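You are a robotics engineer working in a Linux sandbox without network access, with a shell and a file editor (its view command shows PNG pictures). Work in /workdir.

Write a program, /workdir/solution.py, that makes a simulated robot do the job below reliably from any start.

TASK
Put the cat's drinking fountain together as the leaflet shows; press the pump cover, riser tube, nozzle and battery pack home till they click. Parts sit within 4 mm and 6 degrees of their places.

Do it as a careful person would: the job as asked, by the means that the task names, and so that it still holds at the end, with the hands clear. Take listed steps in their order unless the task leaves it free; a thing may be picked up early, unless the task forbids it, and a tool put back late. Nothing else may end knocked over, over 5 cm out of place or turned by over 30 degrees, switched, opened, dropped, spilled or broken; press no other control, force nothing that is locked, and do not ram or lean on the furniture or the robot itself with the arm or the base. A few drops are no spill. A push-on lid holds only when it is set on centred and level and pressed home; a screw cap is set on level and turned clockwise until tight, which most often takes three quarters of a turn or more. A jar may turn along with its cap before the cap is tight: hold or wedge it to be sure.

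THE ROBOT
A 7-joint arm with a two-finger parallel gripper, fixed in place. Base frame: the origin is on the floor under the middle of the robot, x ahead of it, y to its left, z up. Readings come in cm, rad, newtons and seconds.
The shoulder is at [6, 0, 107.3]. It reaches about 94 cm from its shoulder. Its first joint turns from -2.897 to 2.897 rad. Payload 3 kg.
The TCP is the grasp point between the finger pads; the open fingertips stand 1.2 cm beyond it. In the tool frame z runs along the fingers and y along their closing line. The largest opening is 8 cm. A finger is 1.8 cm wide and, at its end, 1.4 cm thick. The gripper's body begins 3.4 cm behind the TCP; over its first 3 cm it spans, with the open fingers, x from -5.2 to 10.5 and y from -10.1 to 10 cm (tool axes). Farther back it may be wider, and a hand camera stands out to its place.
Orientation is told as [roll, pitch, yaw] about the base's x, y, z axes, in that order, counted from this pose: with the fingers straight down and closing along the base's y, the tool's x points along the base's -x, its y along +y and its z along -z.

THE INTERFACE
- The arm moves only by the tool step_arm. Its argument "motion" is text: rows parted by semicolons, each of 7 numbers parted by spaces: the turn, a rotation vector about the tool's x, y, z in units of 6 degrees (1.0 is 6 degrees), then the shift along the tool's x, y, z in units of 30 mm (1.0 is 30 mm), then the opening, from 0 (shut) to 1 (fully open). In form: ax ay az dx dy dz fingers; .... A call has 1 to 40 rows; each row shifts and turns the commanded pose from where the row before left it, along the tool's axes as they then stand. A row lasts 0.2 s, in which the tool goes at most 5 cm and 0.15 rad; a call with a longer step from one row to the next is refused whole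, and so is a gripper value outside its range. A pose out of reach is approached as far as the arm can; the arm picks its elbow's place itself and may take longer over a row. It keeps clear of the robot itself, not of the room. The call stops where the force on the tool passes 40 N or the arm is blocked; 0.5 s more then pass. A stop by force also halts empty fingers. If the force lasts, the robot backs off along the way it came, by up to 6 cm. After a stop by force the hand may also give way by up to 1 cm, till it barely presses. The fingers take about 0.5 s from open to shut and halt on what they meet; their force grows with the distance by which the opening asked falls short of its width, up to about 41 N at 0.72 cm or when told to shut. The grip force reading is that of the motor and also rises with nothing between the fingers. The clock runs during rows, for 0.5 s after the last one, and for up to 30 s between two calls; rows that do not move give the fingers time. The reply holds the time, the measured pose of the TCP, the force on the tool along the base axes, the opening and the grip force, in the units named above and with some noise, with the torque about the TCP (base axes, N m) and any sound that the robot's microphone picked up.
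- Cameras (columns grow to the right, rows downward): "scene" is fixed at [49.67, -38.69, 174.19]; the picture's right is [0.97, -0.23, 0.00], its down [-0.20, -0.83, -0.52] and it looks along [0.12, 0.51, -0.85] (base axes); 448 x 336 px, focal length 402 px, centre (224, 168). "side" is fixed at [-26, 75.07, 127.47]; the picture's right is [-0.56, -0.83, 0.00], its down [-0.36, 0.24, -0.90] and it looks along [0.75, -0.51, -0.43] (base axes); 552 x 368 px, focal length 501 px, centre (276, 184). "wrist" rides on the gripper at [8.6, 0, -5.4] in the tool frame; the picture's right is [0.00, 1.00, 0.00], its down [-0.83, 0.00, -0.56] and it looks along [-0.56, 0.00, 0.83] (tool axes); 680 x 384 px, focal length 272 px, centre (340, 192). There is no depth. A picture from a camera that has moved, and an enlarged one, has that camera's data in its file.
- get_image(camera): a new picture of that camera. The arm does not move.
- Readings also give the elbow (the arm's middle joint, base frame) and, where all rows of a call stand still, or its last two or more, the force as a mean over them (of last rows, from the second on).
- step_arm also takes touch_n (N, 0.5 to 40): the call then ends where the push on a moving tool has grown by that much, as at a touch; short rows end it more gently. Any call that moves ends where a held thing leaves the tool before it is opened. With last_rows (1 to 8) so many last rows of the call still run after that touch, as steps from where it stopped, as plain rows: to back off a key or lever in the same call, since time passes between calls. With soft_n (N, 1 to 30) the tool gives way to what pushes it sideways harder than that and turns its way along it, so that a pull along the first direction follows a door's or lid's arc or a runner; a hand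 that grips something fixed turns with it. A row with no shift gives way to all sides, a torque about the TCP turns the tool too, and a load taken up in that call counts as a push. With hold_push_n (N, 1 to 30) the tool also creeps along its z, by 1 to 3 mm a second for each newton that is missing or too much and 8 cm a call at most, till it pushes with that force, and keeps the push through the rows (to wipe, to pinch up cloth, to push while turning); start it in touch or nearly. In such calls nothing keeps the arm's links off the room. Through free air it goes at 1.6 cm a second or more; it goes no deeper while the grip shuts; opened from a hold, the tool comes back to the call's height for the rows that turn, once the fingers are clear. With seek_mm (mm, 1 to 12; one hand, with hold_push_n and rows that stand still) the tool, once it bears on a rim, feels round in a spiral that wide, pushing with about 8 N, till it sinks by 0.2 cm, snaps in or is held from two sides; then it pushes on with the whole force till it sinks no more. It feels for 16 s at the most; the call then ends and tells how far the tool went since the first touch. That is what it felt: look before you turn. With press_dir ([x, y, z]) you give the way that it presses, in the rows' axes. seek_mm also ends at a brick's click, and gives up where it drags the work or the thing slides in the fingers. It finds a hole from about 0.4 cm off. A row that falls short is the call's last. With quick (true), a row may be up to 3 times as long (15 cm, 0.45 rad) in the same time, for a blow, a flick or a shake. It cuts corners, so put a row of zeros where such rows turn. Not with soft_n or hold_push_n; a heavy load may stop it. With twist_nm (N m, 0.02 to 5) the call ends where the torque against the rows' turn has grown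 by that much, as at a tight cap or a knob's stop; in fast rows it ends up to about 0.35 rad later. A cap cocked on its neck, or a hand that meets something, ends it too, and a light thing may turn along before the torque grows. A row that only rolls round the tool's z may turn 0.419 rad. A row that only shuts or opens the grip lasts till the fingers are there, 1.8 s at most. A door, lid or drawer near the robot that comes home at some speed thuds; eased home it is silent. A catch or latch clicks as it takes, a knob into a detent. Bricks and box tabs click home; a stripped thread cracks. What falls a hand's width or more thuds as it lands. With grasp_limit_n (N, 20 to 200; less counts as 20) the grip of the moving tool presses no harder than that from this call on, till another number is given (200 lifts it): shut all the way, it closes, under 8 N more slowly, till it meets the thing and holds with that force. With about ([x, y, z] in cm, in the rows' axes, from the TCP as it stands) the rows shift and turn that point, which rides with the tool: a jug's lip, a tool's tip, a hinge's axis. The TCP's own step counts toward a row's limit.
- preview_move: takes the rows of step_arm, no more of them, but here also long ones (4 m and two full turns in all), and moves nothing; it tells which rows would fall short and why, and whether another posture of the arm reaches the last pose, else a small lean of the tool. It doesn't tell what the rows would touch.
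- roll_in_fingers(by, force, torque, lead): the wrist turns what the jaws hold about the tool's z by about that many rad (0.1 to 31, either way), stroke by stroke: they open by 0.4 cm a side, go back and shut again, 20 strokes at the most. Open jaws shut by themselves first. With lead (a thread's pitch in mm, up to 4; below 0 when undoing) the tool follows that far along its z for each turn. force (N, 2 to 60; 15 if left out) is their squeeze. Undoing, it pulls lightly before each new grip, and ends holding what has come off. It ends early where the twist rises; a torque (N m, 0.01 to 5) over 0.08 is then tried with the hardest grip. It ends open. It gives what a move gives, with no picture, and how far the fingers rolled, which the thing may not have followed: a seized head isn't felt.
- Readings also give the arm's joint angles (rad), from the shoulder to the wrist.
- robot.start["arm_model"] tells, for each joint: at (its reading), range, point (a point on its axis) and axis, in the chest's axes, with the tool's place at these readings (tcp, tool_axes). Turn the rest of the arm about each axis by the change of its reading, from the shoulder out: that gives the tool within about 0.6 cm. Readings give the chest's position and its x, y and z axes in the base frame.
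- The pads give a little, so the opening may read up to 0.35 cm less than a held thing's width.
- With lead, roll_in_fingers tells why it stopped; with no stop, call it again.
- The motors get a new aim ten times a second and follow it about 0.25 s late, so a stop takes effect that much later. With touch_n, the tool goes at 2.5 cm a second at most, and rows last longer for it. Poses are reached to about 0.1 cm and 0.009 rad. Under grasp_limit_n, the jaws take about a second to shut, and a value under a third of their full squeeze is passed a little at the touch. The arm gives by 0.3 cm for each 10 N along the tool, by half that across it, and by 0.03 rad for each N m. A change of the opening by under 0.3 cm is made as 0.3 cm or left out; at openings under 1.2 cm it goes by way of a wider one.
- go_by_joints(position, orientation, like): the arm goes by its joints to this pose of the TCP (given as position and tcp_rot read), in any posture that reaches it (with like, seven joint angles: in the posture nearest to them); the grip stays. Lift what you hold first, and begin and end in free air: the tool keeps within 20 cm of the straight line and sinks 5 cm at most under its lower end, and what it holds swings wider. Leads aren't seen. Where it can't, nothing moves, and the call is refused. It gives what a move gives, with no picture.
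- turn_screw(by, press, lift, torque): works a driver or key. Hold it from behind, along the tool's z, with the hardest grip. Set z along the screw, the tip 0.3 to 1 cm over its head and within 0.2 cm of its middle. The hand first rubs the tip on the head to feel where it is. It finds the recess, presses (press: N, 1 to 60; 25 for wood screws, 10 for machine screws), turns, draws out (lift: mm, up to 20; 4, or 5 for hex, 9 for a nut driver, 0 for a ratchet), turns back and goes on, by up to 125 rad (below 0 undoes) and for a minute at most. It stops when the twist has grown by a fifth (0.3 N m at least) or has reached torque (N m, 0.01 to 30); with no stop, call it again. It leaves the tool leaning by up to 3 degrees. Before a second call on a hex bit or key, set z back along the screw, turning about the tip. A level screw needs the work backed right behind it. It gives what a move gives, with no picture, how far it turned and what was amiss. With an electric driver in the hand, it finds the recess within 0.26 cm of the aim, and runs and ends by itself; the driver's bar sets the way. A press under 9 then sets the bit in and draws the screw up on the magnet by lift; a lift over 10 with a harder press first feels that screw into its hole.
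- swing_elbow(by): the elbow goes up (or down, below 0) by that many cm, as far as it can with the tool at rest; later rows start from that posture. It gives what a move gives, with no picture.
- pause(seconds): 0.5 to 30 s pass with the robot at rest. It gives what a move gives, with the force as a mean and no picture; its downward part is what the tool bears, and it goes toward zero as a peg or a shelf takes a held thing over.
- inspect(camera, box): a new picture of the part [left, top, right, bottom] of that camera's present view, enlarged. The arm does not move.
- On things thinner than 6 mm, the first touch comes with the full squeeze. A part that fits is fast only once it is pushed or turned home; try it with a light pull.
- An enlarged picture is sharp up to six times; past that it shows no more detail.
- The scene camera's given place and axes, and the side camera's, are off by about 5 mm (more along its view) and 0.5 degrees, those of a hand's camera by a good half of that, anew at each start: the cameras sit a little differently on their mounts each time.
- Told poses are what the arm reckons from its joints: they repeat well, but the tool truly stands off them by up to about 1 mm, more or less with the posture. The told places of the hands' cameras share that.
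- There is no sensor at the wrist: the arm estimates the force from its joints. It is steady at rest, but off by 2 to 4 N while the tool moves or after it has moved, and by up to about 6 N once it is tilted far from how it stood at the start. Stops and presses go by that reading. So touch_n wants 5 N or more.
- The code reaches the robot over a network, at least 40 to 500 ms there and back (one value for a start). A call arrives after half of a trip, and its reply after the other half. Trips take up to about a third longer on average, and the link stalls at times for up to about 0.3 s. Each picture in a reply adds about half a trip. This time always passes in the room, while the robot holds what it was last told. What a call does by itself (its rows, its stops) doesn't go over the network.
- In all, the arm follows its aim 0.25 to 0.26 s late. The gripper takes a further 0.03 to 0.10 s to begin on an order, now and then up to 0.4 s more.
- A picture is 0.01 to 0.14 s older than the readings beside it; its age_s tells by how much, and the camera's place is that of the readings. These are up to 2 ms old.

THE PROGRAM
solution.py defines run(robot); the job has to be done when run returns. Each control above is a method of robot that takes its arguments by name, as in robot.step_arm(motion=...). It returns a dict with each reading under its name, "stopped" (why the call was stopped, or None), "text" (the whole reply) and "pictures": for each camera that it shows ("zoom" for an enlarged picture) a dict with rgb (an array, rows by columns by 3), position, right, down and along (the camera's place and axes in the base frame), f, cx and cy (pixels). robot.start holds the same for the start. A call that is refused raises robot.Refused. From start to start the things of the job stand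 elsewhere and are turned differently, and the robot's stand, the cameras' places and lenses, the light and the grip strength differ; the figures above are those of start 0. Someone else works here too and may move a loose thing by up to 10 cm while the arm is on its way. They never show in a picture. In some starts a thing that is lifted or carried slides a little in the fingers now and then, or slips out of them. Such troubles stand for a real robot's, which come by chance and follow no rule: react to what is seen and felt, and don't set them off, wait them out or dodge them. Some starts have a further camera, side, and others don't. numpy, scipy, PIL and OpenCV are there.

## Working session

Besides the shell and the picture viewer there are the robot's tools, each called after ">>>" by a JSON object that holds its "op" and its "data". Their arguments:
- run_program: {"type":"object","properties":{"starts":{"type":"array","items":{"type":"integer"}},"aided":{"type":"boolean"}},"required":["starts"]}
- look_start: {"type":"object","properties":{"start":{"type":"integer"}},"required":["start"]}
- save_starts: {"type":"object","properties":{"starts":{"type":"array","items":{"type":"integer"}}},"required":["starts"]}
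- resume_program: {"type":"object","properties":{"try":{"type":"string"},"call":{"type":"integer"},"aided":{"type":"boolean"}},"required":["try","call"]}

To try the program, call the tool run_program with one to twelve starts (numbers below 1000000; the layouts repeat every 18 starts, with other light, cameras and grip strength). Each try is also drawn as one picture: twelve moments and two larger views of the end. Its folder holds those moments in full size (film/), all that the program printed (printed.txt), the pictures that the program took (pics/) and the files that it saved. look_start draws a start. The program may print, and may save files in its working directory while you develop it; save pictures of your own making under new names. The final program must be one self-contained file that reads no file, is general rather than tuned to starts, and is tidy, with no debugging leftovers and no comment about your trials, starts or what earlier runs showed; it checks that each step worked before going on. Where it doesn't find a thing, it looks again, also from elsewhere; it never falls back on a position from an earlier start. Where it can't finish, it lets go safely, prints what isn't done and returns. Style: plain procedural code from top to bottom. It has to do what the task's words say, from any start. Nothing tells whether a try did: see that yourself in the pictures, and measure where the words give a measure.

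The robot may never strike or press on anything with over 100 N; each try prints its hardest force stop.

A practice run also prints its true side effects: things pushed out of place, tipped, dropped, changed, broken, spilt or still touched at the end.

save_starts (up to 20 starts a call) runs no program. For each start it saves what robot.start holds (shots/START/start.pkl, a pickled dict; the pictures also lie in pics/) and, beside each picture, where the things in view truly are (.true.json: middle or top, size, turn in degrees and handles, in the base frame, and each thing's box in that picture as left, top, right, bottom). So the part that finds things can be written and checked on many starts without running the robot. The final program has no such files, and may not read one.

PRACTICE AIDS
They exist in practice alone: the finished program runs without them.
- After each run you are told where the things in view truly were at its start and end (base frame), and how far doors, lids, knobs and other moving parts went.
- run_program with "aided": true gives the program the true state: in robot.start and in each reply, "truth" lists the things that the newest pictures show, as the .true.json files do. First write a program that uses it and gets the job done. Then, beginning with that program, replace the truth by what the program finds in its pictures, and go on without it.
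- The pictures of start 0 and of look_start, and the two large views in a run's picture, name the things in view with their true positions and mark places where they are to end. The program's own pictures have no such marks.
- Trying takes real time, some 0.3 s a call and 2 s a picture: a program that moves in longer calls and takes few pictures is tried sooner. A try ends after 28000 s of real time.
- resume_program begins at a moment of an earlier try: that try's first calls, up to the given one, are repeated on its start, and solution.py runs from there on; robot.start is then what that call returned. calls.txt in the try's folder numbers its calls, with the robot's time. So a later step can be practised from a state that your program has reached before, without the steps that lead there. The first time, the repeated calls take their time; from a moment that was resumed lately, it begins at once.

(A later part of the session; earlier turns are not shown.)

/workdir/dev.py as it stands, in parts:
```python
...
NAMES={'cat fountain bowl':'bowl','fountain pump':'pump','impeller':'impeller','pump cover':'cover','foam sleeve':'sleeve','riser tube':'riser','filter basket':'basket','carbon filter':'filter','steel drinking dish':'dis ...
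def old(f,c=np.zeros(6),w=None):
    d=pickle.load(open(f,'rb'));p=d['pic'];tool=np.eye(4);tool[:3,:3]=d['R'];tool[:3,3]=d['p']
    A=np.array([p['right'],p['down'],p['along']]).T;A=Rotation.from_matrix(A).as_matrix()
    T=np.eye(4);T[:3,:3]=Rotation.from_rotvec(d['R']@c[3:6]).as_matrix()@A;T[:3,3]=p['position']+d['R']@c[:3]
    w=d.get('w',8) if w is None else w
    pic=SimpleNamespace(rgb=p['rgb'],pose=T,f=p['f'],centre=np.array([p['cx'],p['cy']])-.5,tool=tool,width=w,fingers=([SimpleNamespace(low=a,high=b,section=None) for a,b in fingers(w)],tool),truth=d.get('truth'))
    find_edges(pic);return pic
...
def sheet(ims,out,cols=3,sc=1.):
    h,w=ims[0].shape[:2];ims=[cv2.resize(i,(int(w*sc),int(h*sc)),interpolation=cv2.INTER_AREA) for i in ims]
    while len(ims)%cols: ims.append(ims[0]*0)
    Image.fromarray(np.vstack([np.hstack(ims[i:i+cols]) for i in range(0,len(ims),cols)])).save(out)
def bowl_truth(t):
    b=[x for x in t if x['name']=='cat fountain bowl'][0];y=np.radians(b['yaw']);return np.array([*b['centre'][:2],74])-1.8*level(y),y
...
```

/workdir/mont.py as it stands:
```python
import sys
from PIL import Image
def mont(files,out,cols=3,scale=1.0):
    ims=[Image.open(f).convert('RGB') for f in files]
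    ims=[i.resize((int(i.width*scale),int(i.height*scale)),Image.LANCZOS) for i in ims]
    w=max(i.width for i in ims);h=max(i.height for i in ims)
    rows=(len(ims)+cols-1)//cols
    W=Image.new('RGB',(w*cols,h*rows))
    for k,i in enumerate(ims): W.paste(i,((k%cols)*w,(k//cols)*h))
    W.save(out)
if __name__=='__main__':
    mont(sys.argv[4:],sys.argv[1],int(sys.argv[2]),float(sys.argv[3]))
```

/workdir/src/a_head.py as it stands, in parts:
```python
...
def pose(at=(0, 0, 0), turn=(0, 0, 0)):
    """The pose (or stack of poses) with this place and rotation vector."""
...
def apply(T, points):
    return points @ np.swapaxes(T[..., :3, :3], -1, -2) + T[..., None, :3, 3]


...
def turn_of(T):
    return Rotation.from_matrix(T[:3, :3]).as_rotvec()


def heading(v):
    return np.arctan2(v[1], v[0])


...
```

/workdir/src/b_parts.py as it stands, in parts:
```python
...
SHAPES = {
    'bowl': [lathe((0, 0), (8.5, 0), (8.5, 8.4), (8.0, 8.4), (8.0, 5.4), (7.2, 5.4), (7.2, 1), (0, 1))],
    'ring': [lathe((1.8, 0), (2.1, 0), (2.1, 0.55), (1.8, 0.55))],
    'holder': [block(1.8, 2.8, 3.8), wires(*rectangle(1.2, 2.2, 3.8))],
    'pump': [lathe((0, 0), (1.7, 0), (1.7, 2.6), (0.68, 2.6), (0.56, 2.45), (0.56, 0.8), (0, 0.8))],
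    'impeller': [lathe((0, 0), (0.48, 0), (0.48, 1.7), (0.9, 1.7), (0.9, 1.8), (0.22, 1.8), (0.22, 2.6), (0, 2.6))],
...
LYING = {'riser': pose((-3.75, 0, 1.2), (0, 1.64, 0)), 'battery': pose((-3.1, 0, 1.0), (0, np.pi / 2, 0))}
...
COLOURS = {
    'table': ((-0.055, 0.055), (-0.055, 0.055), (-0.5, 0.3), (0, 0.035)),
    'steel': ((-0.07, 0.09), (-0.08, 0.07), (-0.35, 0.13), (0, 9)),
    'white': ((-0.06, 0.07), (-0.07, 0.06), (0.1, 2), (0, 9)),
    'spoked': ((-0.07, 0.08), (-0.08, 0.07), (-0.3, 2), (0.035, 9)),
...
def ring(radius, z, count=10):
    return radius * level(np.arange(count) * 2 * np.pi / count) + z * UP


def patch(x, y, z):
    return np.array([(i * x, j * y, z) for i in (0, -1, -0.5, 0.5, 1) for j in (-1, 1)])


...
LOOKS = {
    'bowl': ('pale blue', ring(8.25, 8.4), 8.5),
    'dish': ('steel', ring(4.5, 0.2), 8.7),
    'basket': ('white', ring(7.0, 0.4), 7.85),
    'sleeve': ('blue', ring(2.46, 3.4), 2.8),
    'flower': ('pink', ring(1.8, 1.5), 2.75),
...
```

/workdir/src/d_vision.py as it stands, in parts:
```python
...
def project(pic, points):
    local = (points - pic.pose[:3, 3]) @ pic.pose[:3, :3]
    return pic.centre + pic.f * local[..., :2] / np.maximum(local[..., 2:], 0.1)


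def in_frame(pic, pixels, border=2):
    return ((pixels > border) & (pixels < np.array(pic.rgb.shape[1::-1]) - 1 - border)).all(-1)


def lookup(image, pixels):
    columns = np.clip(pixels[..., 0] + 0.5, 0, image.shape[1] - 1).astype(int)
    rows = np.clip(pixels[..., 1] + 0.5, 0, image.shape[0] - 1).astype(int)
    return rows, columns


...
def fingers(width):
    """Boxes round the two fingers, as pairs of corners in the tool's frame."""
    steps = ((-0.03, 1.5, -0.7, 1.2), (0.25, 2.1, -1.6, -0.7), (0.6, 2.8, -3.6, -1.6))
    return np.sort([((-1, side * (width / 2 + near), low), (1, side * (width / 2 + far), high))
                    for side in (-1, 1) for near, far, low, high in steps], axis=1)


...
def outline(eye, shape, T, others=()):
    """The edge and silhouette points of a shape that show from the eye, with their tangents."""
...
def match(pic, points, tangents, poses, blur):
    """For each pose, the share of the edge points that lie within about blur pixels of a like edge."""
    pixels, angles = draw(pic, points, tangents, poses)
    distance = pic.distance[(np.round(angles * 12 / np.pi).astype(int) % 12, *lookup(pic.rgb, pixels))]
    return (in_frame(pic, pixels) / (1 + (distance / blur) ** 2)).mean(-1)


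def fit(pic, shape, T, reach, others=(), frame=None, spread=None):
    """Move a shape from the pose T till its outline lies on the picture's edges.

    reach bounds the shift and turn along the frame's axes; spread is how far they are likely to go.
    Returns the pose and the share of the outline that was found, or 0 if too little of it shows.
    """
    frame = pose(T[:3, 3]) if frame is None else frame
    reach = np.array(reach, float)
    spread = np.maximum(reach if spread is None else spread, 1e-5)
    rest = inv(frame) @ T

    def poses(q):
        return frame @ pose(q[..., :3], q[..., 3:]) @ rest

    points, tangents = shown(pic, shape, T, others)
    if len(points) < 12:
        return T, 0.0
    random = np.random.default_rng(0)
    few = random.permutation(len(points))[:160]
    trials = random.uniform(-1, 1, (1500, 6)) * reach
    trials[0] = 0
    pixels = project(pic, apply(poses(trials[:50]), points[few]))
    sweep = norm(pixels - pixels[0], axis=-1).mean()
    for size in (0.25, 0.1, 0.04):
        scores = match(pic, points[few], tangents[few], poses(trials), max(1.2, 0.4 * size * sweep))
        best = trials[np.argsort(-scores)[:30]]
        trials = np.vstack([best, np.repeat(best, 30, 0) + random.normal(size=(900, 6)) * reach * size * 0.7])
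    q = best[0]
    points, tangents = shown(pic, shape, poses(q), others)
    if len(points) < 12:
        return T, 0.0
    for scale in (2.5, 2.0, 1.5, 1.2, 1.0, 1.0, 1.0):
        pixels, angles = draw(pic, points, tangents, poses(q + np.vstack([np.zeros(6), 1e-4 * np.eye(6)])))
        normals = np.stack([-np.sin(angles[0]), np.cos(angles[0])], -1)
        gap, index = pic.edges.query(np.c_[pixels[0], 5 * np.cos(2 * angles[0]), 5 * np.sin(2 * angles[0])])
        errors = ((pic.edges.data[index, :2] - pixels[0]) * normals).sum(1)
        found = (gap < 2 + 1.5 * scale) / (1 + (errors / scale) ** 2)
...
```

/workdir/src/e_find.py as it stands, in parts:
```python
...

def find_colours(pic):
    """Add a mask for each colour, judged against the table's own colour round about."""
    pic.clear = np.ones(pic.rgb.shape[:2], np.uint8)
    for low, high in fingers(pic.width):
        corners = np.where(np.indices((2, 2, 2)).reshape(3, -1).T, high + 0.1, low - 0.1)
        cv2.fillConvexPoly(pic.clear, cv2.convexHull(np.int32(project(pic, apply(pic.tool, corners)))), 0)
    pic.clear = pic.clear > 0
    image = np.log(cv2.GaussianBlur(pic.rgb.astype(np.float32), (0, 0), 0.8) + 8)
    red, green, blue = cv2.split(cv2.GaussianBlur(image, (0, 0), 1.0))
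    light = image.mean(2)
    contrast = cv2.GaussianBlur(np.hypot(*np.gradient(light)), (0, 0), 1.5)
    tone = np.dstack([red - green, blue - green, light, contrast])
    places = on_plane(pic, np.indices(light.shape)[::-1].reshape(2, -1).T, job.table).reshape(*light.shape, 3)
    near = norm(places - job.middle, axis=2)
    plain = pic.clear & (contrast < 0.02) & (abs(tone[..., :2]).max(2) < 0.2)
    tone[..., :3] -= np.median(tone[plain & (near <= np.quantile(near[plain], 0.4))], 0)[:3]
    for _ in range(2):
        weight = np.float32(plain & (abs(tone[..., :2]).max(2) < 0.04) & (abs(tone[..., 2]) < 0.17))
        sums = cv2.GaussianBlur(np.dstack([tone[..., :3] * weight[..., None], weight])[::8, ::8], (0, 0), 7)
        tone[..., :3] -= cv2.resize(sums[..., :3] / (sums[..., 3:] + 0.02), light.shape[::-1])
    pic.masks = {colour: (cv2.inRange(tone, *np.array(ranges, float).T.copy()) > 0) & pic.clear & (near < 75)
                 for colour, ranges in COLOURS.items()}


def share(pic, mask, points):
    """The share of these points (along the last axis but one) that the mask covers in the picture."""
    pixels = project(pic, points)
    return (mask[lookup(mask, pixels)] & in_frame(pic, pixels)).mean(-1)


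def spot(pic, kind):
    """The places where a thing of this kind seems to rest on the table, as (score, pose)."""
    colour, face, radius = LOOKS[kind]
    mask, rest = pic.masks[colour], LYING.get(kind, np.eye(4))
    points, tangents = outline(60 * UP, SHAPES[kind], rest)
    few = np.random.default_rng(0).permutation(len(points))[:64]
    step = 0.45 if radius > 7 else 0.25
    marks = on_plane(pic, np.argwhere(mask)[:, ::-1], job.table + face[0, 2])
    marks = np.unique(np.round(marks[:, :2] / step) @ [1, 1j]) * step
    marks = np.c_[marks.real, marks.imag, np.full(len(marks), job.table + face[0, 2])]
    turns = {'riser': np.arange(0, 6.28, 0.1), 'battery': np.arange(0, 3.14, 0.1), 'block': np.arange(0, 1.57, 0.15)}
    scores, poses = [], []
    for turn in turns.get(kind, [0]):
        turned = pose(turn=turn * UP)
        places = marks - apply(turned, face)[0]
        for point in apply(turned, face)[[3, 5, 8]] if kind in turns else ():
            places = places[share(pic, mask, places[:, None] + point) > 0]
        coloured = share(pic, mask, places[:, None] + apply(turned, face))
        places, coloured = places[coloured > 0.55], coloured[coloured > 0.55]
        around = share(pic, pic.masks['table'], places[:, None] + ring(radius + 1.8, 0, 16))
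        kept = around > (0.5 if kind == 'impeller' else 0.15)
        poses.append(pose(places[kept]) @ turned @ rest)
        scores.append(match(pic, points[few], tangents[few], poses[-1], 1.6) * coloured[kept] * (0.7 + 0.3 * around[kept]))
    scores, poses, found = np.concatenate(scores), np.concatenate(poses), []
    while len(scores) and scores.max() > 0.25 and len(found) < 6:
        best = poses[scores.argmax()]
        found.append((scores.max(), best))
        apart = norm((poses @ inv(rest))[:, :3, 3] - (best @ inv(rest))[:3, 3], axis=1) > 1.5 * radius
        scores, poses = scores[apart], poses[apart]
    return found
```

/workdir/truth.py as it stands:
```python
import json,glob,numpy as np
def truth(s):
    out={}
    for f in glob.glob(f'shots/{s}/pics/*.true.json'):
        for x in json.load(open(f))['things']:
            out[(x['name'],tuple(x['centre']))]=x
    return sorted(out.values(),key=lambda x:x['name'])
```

View /workdir/tmp/g_hx.png

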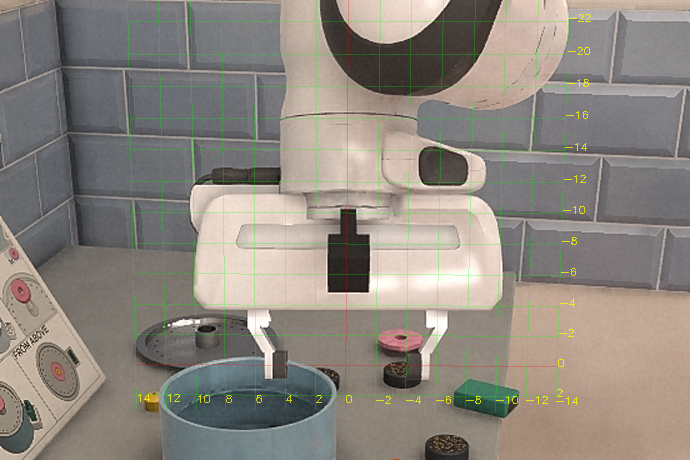

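View /workdir/tmp/g_hy.png

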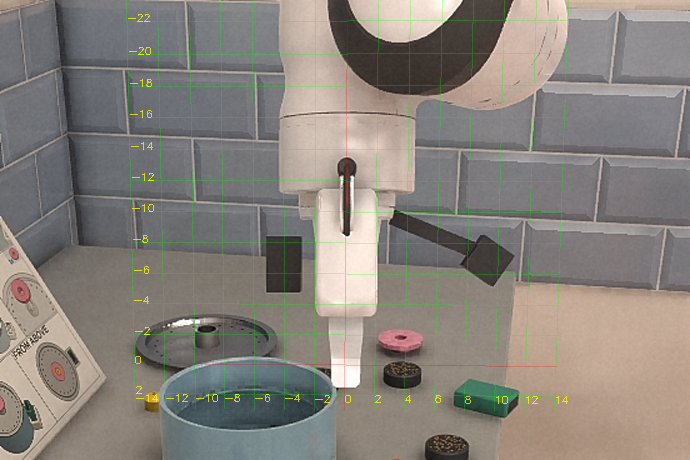

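```bash
cd /workdir; python3 - <<'E'
s=open('src/b_parts.py').read()
s=s.replace("'basket': ('white', ring(7.0, 0.4), 7.85)","'basket': ('pale', ring(6.2, 0.4), 7.85)")
s=s.replace("    'white': (","    'pale': ((-0.06, 0.07), (-0.07, 0.06), (-0.12, 2), (0, 9)),\n    'white': (")
s=s.replace("    'table': (","    'grey': ((-0.05, 0.05), (-0.05, 0.05), (-0.7, 0.15), (0, 0.05)),\n    'table': (")
s+='''
# The leaflet leans back from the middle of its lower edge: half its width, its run, height and depth.
LEAFLET = SimpleNamespace(half=21.0, run=13.5, height=26.5, depth=19.3)
'''
open('src/b_parts.py','w').write(s)
s=open('src/d_vision.py').read()
s=s.replace('''    random = np.random.default_rng(0)
    few = random.permutation(len(points))[:160]
    trials = random.uniform(-1, 1, (1500, 6)) * reach
    trials[0] = 0
    pixels = project(pic, apply(poses(trials[:50]), points[few]))
    sweep = norm(pixels - pixels[0], axis=-1).mean()
    for size in (0.25, 0.1, 0.04):
        scores = match(pic, points[few], tangents[few], poses(trials), max(1.2, 0.4 * size * sweep))
        best = trials[np.argsort(-scores)[:30]]
        trials = np.vstack([best, np.repeat(best, 30, 0) + random.normal(size=(900, 6)) * reach * size * 0.7])
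    q = best[0]
''','''    few = np.random.default_rng(0).permutation(len(points))[:160]
    pixels = project(pic, apply(poses(np.vstack([np.zeros(6), np.diag(reach)])), points[few]))
    sweep = 0.6 * norm(norm(pixels - pixels[0], axis=-1).mean(1))
    q = search(lambda q, size: match(pic, points[few], tangents[few], poses(q), max(1.2, 0.4 * size * sweep)), reach)
''').replace('''def fit(pic''','''def search(score, reach, count=1500):
    """The values within about +-reach that score best: tried all over, then ever closer round the best."""
    random = np.random.default_rng(0)
    trials = random.uniform(-1, 1, (count, len(reach))) * reach
    trials[0] = 0
    for size in (0.25, 0.1, 0.04, 0.02):
        best = trials[np.argsort(-score(trials, size))[:30]]
        trials = np.vstack([best, np.repeat(best, 30, 0) + random.normal(size=(900, len(reach))) * reach * size * 0.6])
    return best[0]


def fit(pic''')
open('src/d_vision.py','w').write(s)
s=open('src/e_find.py').read()
s=s.replace('''    pic.clear = np.ones(pic.rgb.shape[:2], np.uint8)
    for low, high in fingers(pic.width):
        corners = np.where(np.indices((2, 2, 2)).reshape(3, -1).T, high + 0.1, low - 0.1)
        cv2.fillConvexPoly(pic.clear, cv2.convexHull(np.int32(project(pic, apply(pic.tool, corners)))), 0)
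    pic.clear = pic.clear > 0
''','''    pic.clear = np.ones(pic.rgb.shape[:2], bool)
    for low, high in fingers(pic.width):
        blank(pic, apply(pic.tool, corners(low - 0.1, high + 0.1)))
''').replace('''def find_colours''','''def corners(low, high):
    return np.where(np.indices((2, 2, 2)).reshape(3, -1).T, high, low)


def blank(pic, points):
    """Leave out of the search the part of the picture that these points enclose."""
    hull = cv2.convexHull(np.int32(np.clip(project(pic, points), -1e4, 1e4)))
    pic.clear &= cv2.fillConvexPoly(np.zeros(pic.clear.shape, np.uint8), hull, 1) == 0


def find_colours''').replace("mask, rest = pic.masks[colour], LYING","mask, rest = pic.masks[colour] & pic.clear, LYING").replace("outline(60 * UP, SHAPES[kind], rest)","outline(60 * UP, SHAPES[kind][:1], rest)")
s=s.replace('''        around = share(pic, pic.masks['table'], places[:, None] + ring(radius + 1.8, 0, 16))
        kept = around > (0.5 if kind == 'impeller' else 0.15)
''','''        beside = apply(turned, patch(3, 1.9, 0)) if kind == 'riser' else ring(radius + 1.8, 0, 16)
        around = share(pic, pic.masks['table'], places[:, None] + beside)
        kept = around > (0.55 if kind in ('impeller', 'riser') else 0.1)
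''')
s+='''

def leaflet_points(across, upward):
    return np.array([(x * LEAFLET.half, s * LEAFLET.run, s * LEAFLET.height) for x in across for s in upward])


def find_leaflet(pics, bowl):
    """The leaflet's pose: behind the bowl, where its print covers the table and bare table borders it."""
    frame = pose(bowl, (heading(bowl - job.shoulder) - np.pi / 2) * UP)
    inside = leaflet_points(np.linspace(-0.98, 0.98, 15), (0.015, 0.05, 0.15, 0.3))
    outside = np.vstack([leaflet_points(np.linspace(-1, 1, 21), (0,)) - (0, 0.6, 0),
                         leaflet_points(np.linspace(-1, 1, 11), (0,)) - (0, 2.5, 0),
                         leaflet_points((-1.2, -1.1, -1.03, 1.03, 1.1, 1.2), (0.01, 0.08, 0.16, 0.25))])
    maps = [cv2.GaussianBlur(np.float32(pic.clear) - 2 * np.float32(pic.masks['grey']), (0, 0), 1.5) for pic in pics]

    def poses(q):
        return frame @ pose(0 * q, q[..., 2:] * UP) @ pose(q * (1, 1, 0) + (0, 21, 0))

    def score(q, size):
        total = 0
        for pic, printed in zip(pics, maps):
            for sign, points in ((1, inside), (-1, outside)):
                pixels = project(pic, apply(poses(q), points))
                total = total + sign * (printed[lookup(printed, pixels)] * in_frame(pic, pixels)).mean(-1)
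        return total

    return poses(search(score, np.array([22, 12, 1.3]), 12000))
'''
open('src/e_find.py','w').write(s)
E
cat > t6.py <<'E'
exec(open('dev.py').read())
from truth import truth
job.table=74;job.shoulder=np.array([6,0,107.3]);ims=[]
res={k:([],[]) for k in LOOKS};tt={k:0 for k in LOOKS}
for s in (0,1,2,3,4,5,7,8):
  B,_=bowl_truth(truth(s));job.middle=B;best={}
  pics=[old(f'runs/012_start{s}/survey{k}.pkl') for k in range(5)]
  for pic in pics: find_colours(pic)
  T=[(NAMES[x['name']],B if 'bowl' in x['name'] else np.array(x['centre'])) for x in truth(s)+[x for p in pics for x in p.truth]]
  t=time.time();L=find_leaflet(pics,B);print(s,apply(L,np.array([[0,9.65,0]]))[0],np.degrees(turn_of(L)[2]).round(),[p for n,p in T if n=='leaflet'][:1],'%.1fs'%(time.time()-t),apply(inv(L),B[None]))
  im=pics[2].rgb.copy();im[pics[2].masks['grey']]//=2;cv2.polylines(im,[np.int32(project(pics[2],apply(L,leaflet_points((-1,1),(0,.6))[[0,1,3,2]])))],True,(255,0,0));ims.append(im)
  for k,pic in enumerate(pics):
    for kind in LOOKS:
        if kind=='dish':
            blank(pic,apply(L,leaflet_points((-1.03,1.03),(-.01,1))));blank(pic,B+np.r_[ring(8.6,0,24),ring(8.6,8.4,24)])
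        t=time.time();f=spot(pic,kind);tt[kind]+=time.time()-t
        for sc,P in f:
            c=(P@inv(LYING.get(kind,np.eye(4))))[:3,3]
            d=[(norm((p-c)[:2]),n,tuple((p[:2]/1).round())) for n,p in T if n==kind]
            if d and min(d)[0]<1.6: key=min(d)[1:];best[key]=best.get(key,[])+[sc]
            elif not (kind not in('dish','basket') and any(norm((p-c)[:2])<9 for n,p in T if n in('dish','basket'))): res[kind][1].append((round(float(sc),2),s,k,min((norm((p-c)[:2]),n) for n,p in T)[1][:4]+'%.0f'%min(norm((p-c)[:2]) for n,p in T)))
  for key,v in best.items(): res[key[0]][0].append(max(v))
for k,(a,b) in res.items(): print(k,'%.2fs'%(tt[k]/40),len(a),np.sort(a)[:8].round(2),'false',sorted(b)[::-1][:5])
sheet(ims,'tmp/a.png',2,.9)
E
python3 t6.py
```

```text
0 [77.321 50.665 74.   ] -45.0 [array([77.8, 50.8, 87.3])] 0.8s [[  4.309 -21.      0.   ]]
1 [25.368 91.598 74.   ] 3.0 [] 0.7s [[ -1.413 -18.915   0.   ]]
2 [ 80.467 -34.381  74.   ] -90.0 [array([ 81.1, -34. ,  87.3])] 0.6s [[-11.776 -20.919   0.   ]]
3 [28.774 86.507 74.   ] 5.0 [array([29.2, 86.5, 87.3])] 0.6s [[ -1.549 -22.899   0.   ]]
4 [25.315 84.385 74.   ] -1.0 [array([25.2, 84.3, 87.3])] 0.7s [[-15.2   -16.513   0.   ]]
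5 [19.19  85.999 74.   ] 0.0 [array([19. , 85.7, 87.3])] 0.6s [[  0.507 -20.482   0.   ]]
7 [86.707 43.178 74.   ] -86.0 [] 0.6s [[  4.769 -20.447   0.   ]]
8 [96.779 28.486 74.   ] -86.0 [] 0.9s [[  4.411 -13.049   0.   ]]
bowl 0.01s 8 [0.44 0.49 0.51 0.56 0.58 0.6  0.6  0.62] false [(0.37, 5, 4, 'bowl4'), (0.28, 3, 4, 'bowl5')]
dish 0.17s 8 [0.58 0.67 0.7  0.71 0.75 0.79 0.79 0.81] false [(0.32, 4, 2, 'bask1'), (0.3, 7, 1, 'bask0'), (0.29, 4, 4, 'bask2'), (0.29, 1, 2, 'bask2'), (0.28, 3, 2, 'bask1')]
basket 0.13s 8 [0.57 0.64 0.68 0.75 0.78 0.8  0.81 0.82] false [(0.6, 7, 0, 'dish1'), (0.59, 8, 0, 'dish1'), (0.57, 7, 2, 'dish2'), (0.56, 2, 3, 'dish2'), (0.55, 3, 1, 'dish0')]
sleeve 0.00s 7 [0.58 0.65 0.66 0.76 0.79 0.81 0.86] false []
flower 0.00s 8 [0.8  0.81 0.81 0.82 0.85 0.86 0.86 0.89] false []
battery 0.01s 8 [0.67 0.71 0.72 0.72 0.73 0.78 0.8  0.82] false []
cover 0.00s 8 [0.77 0.78 0.8  0.81 0.81 0.82 0.86 0.89] false []
nozzle 0.00s 8 [0.54 0.54 0.59 0.6  0.74 0.78 0.88 0.89] false []
filter 0.01s 24 [0.74 0.76 0.76 0.78 0.79 0.79 0.79 0.79] false [(0.26, 0, 2, 'bloc1')]
pump 0.01s 8 [0.75 0.77 0.79 0.81 0.83 0.83 0.84 0.86] false [(0.36, 4, 1, 'slee0'), (0.36, 2, 3, 'filt3'), (0.35, 8, 2, 'filt3'), (0.35, 8, 0, 'pump3'), (0.35, 7, 1, 'filt3')]
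block 0.01s 7 [0.74 0.77 0.78 0.79 0.8  0.83 0.86] false []
riser 0.30s 8 [0.52 0.63 0.64 0.67 0.7  0.71 0.72 0.72] false [(0.41, 1, 4, 'flow9'), (0.36, 8, 3, 'slee19'), (0.36, 8, 2, 'slee6'), (0.36, 8, 2, 'bask17'), (0.35, 8, 2, 'slee13')]
impeller 0.02s 8 [0.48 0.49 0.6  0.61 0.63 0.64 0.66 0.7 ] false [(0.52, 8, 2, 'rise4'), (0.46, 5, 1, 'rise3'), (0.44, 1, 3, 'rise4'), (0.42, 7, 3, 'rise3'), (0.42, 5, 3, 'rise3')]
```

View /workdir/tmp/a.png

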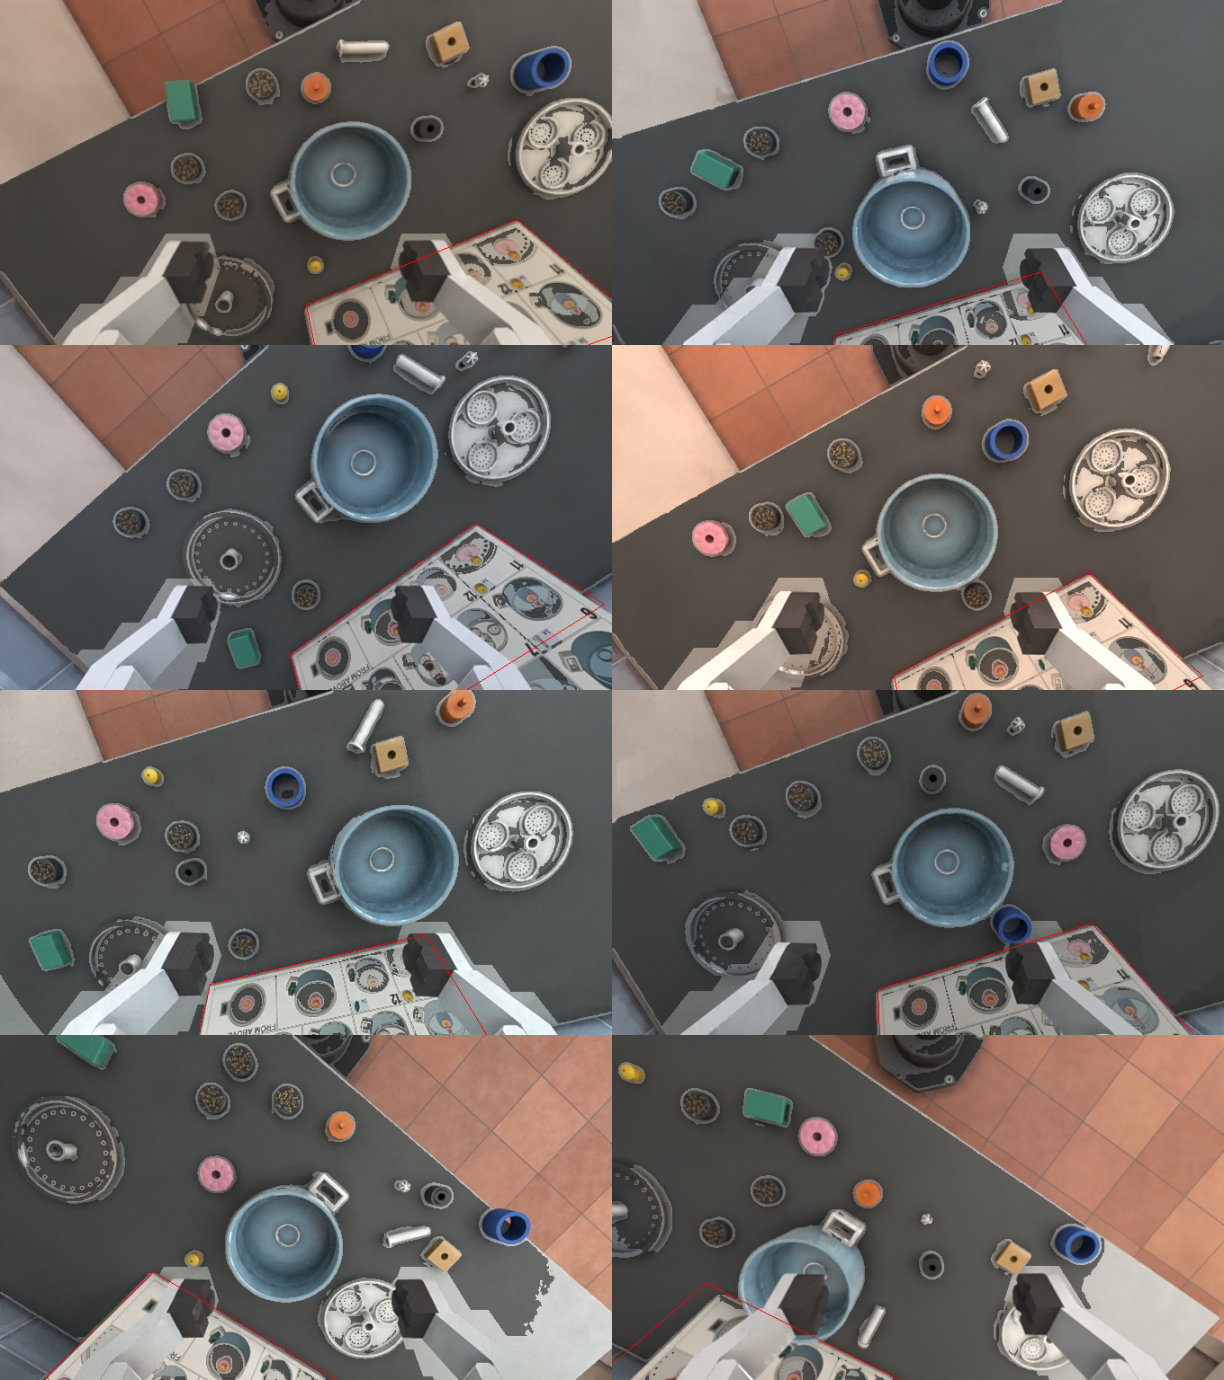

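```bash
cd /workdir; python3 - <<'E'
s=open('src/e_find.py').read()
s=s.replace("for _ in range(2):\n        weight","for _ in range(4):\n        weight").replace("np.float32(pic.clear) - 2 * np.float32(pic.masks['grey'])","pic.clear * (1 - 2 * np.float32(pic.masks['grey']))")
open('src/e_find.py','w').write(s)
E
cat > t7.py <<'E'
exec(open('dev.py').read())
from truth import truth
job.table=74;job.shoulder=np.array([6,0,107.3]);ims=[]
for s in (0,1,2,3,4,5,7,8):
  B,_=bowl_truth(truth(s));job.middle=B
  pics=[old(f'runs/012_start{s}/survey{k}.pkl') for k in range(5)]
  for pic in pics: find_colours(pic);blank(pic,B+np.r_[ring(8.6,0,24),ring(8.6,8.4,24)])
  L=find_leaflet(pics,B);print(s,apply(inv(L),np.array([B,job.shoulder]))[:,:2].round(1).tolist())
  X,Y=np.meshgrid(np.arange(-90,90,.25),np.arange(25,-75,-.25));P=apply(L,np.stack([X,Y,0*X],-1).reshape(-1,3));im=np.zeros((len(P),3),np.uint8);best=np.full(len(P),1e9)
  for pic in pics:
    uv=project(pic,P);d=norm(P-pic.pose[:3,3],axis=1)+100*~pic.clear[lookup(pic.clear,uv)];ok=in_frame(pic,uv)&(d<best);best[ok]=d[ok];im[ok]=pic.rgb[lookup(pic.rgb,uv[ok])]
  im=im.reshape(*X.shape,3).copy();im[::40]//=2;im[:,::40]//=2;ims.append(im)
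sheet(ims,'tmp/a.png',2,.9)
E
python3 t7.py
```

```text
0 [[4.3, -21.0], [-14.0, -76.7]]
1 [[-1.5, -19.0], [-24.5, -80.9]]
2 [[-11.8, -20.9], [-34.5, -64.7]]
3 [[-1.7, -23.0], [-29.6, -74.9]]
4 [[-15.4, -16.3], [-17.9, -74.9]]
5 [[0.2, -20.6], [-13.7, -76.4]]
7 [[4.7, -20.5], [37.5, -73.9]]
8 [[5.2, -13.1], [23.1, -82.9]]
```

View /workdir/tmp/a.png

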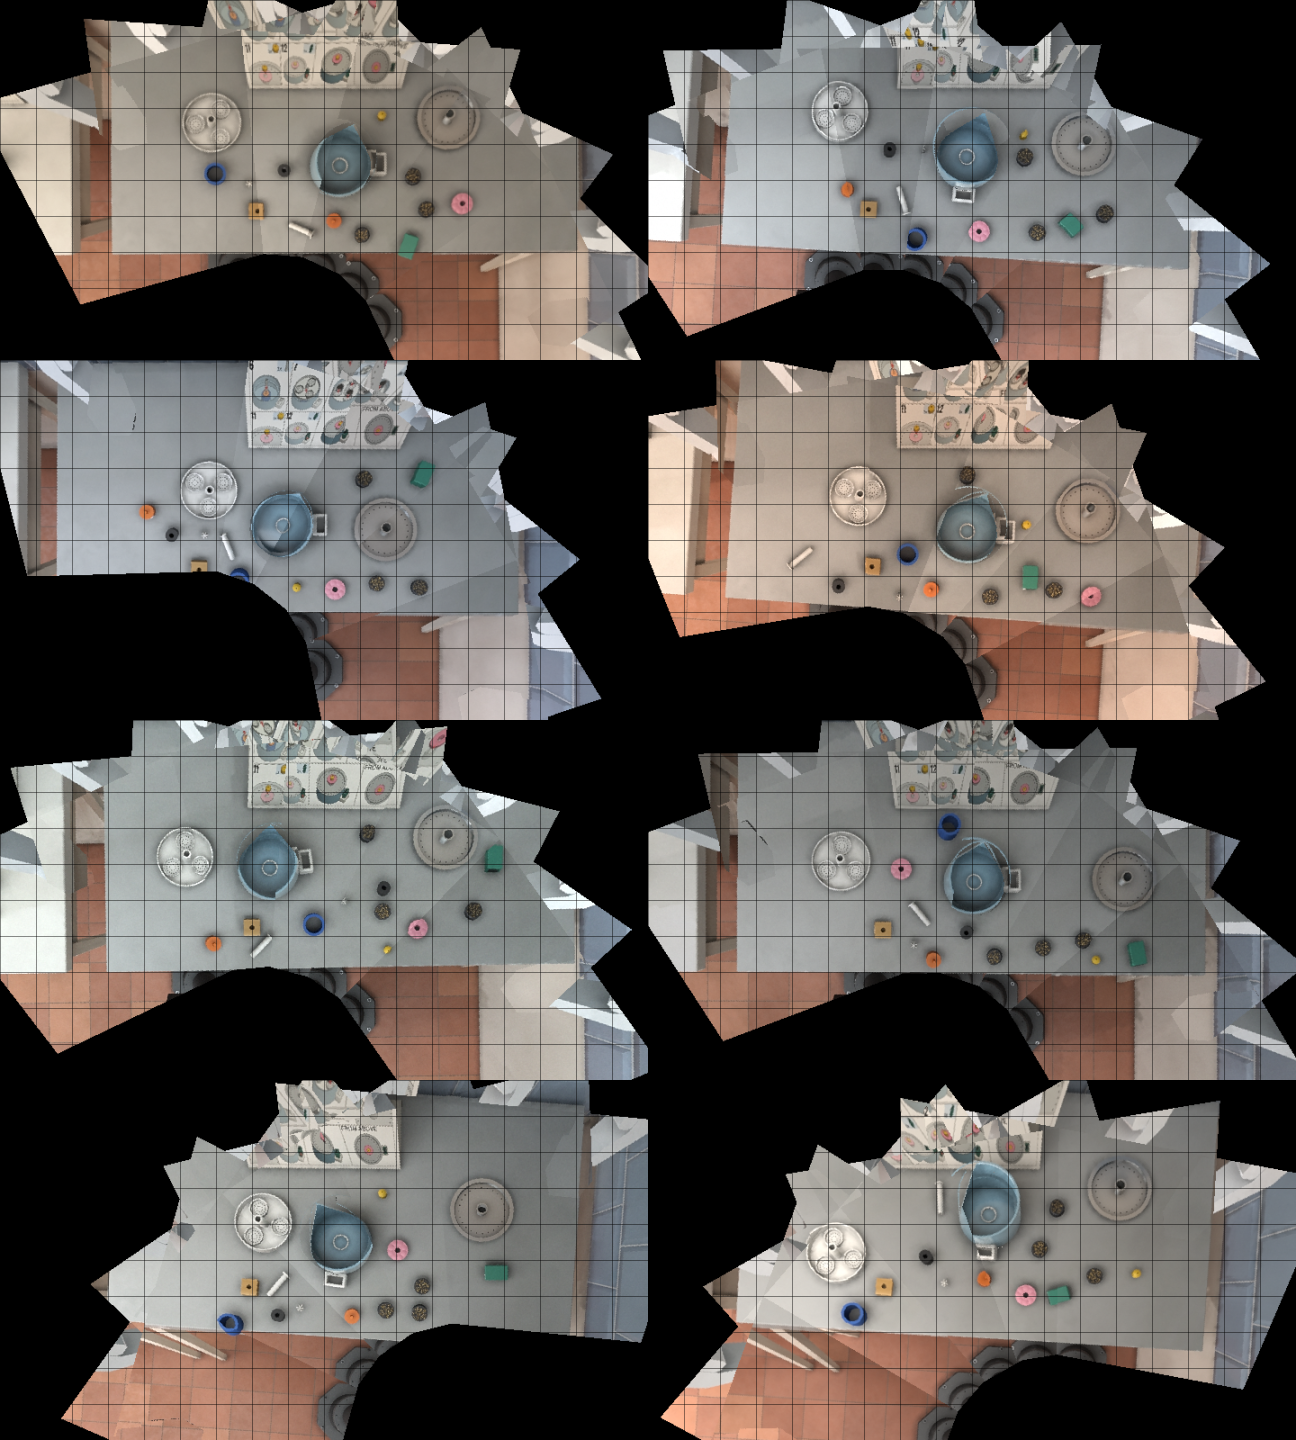

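```bash
cd /workdir; ls runs/002_start0/pics | grep png | tr '\n' ' '; ls tmp | tr '\n' ' '; python3 - <<'E'
exec(open('dev.py').read())
from truth import truth
for s in range(18):
    T={NAMES[x['name']]:x for x in truth(s)}
    print(s,T['bowl']['yaw'],T['basket']['yaw'],T['dish']['yaw'],end=' | ')
E
python3 mont.py tmp/a.png 3 0.9 runs/002_start0/pics/*zoom.png
```

```text
000_scene.png 000_side.png 000_wrist.png 001_zoom.png 002_zoom.png 003_zoom.png 004_zoom.png 005_zoom.png 006_zoom.png 007_zoom.png 008_zoom.png 009_zoom.png 010_zoom.png 012_zoom.png 013_zoom.png 016_wrist.png C.pkl a.png b.png c.png c4.npy g_hx.png g_hxc.png g_hy.png g_hyz.png h_basket.png h_bowl.png h_cover.png h_dish.png h_filter.png h_impeller.png h_nozzle.png h_pump.png h_sleeve.png h_spout.png o_0.png o_1.png o_2.png o_3.png o_4.png o_5.png o_6.png o_7.png o_8.png o_9.png scenes0.png scenes1.png survey0.png survey1.png survey2.png survey3.png survey4.png survey5.png survey7.png survey8.png 0 -45.0 44.0 -29.0 | 1 -92.0 -7.0 9.0 | 2 -90.0 90.0 179.0 | 3 2.0 -178.0 93.0 | 4 7.0 123.0 4.0 | 5 1.0 119.0 -65.0 | 6 -175.0 -168.0 -103.0 | 7 177.0 174.0 -129.0 | 8 179.0 -74.0 -97.0 | 9 -93.0 -159.0 -86.0 | 10 -97.0 38.0 -84.0 | 11 -93.0 43.0 60.0 | 12 106.0 -5.0 85.0 | 13 41.0 14.0 -77.0 | 14 86.0 27.0 85.0 | 15 -38.0 -24.0 12.0 | 16 2.0 -35.0 56.0 | 17 65.0 -130.0 -3.0 | 
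```

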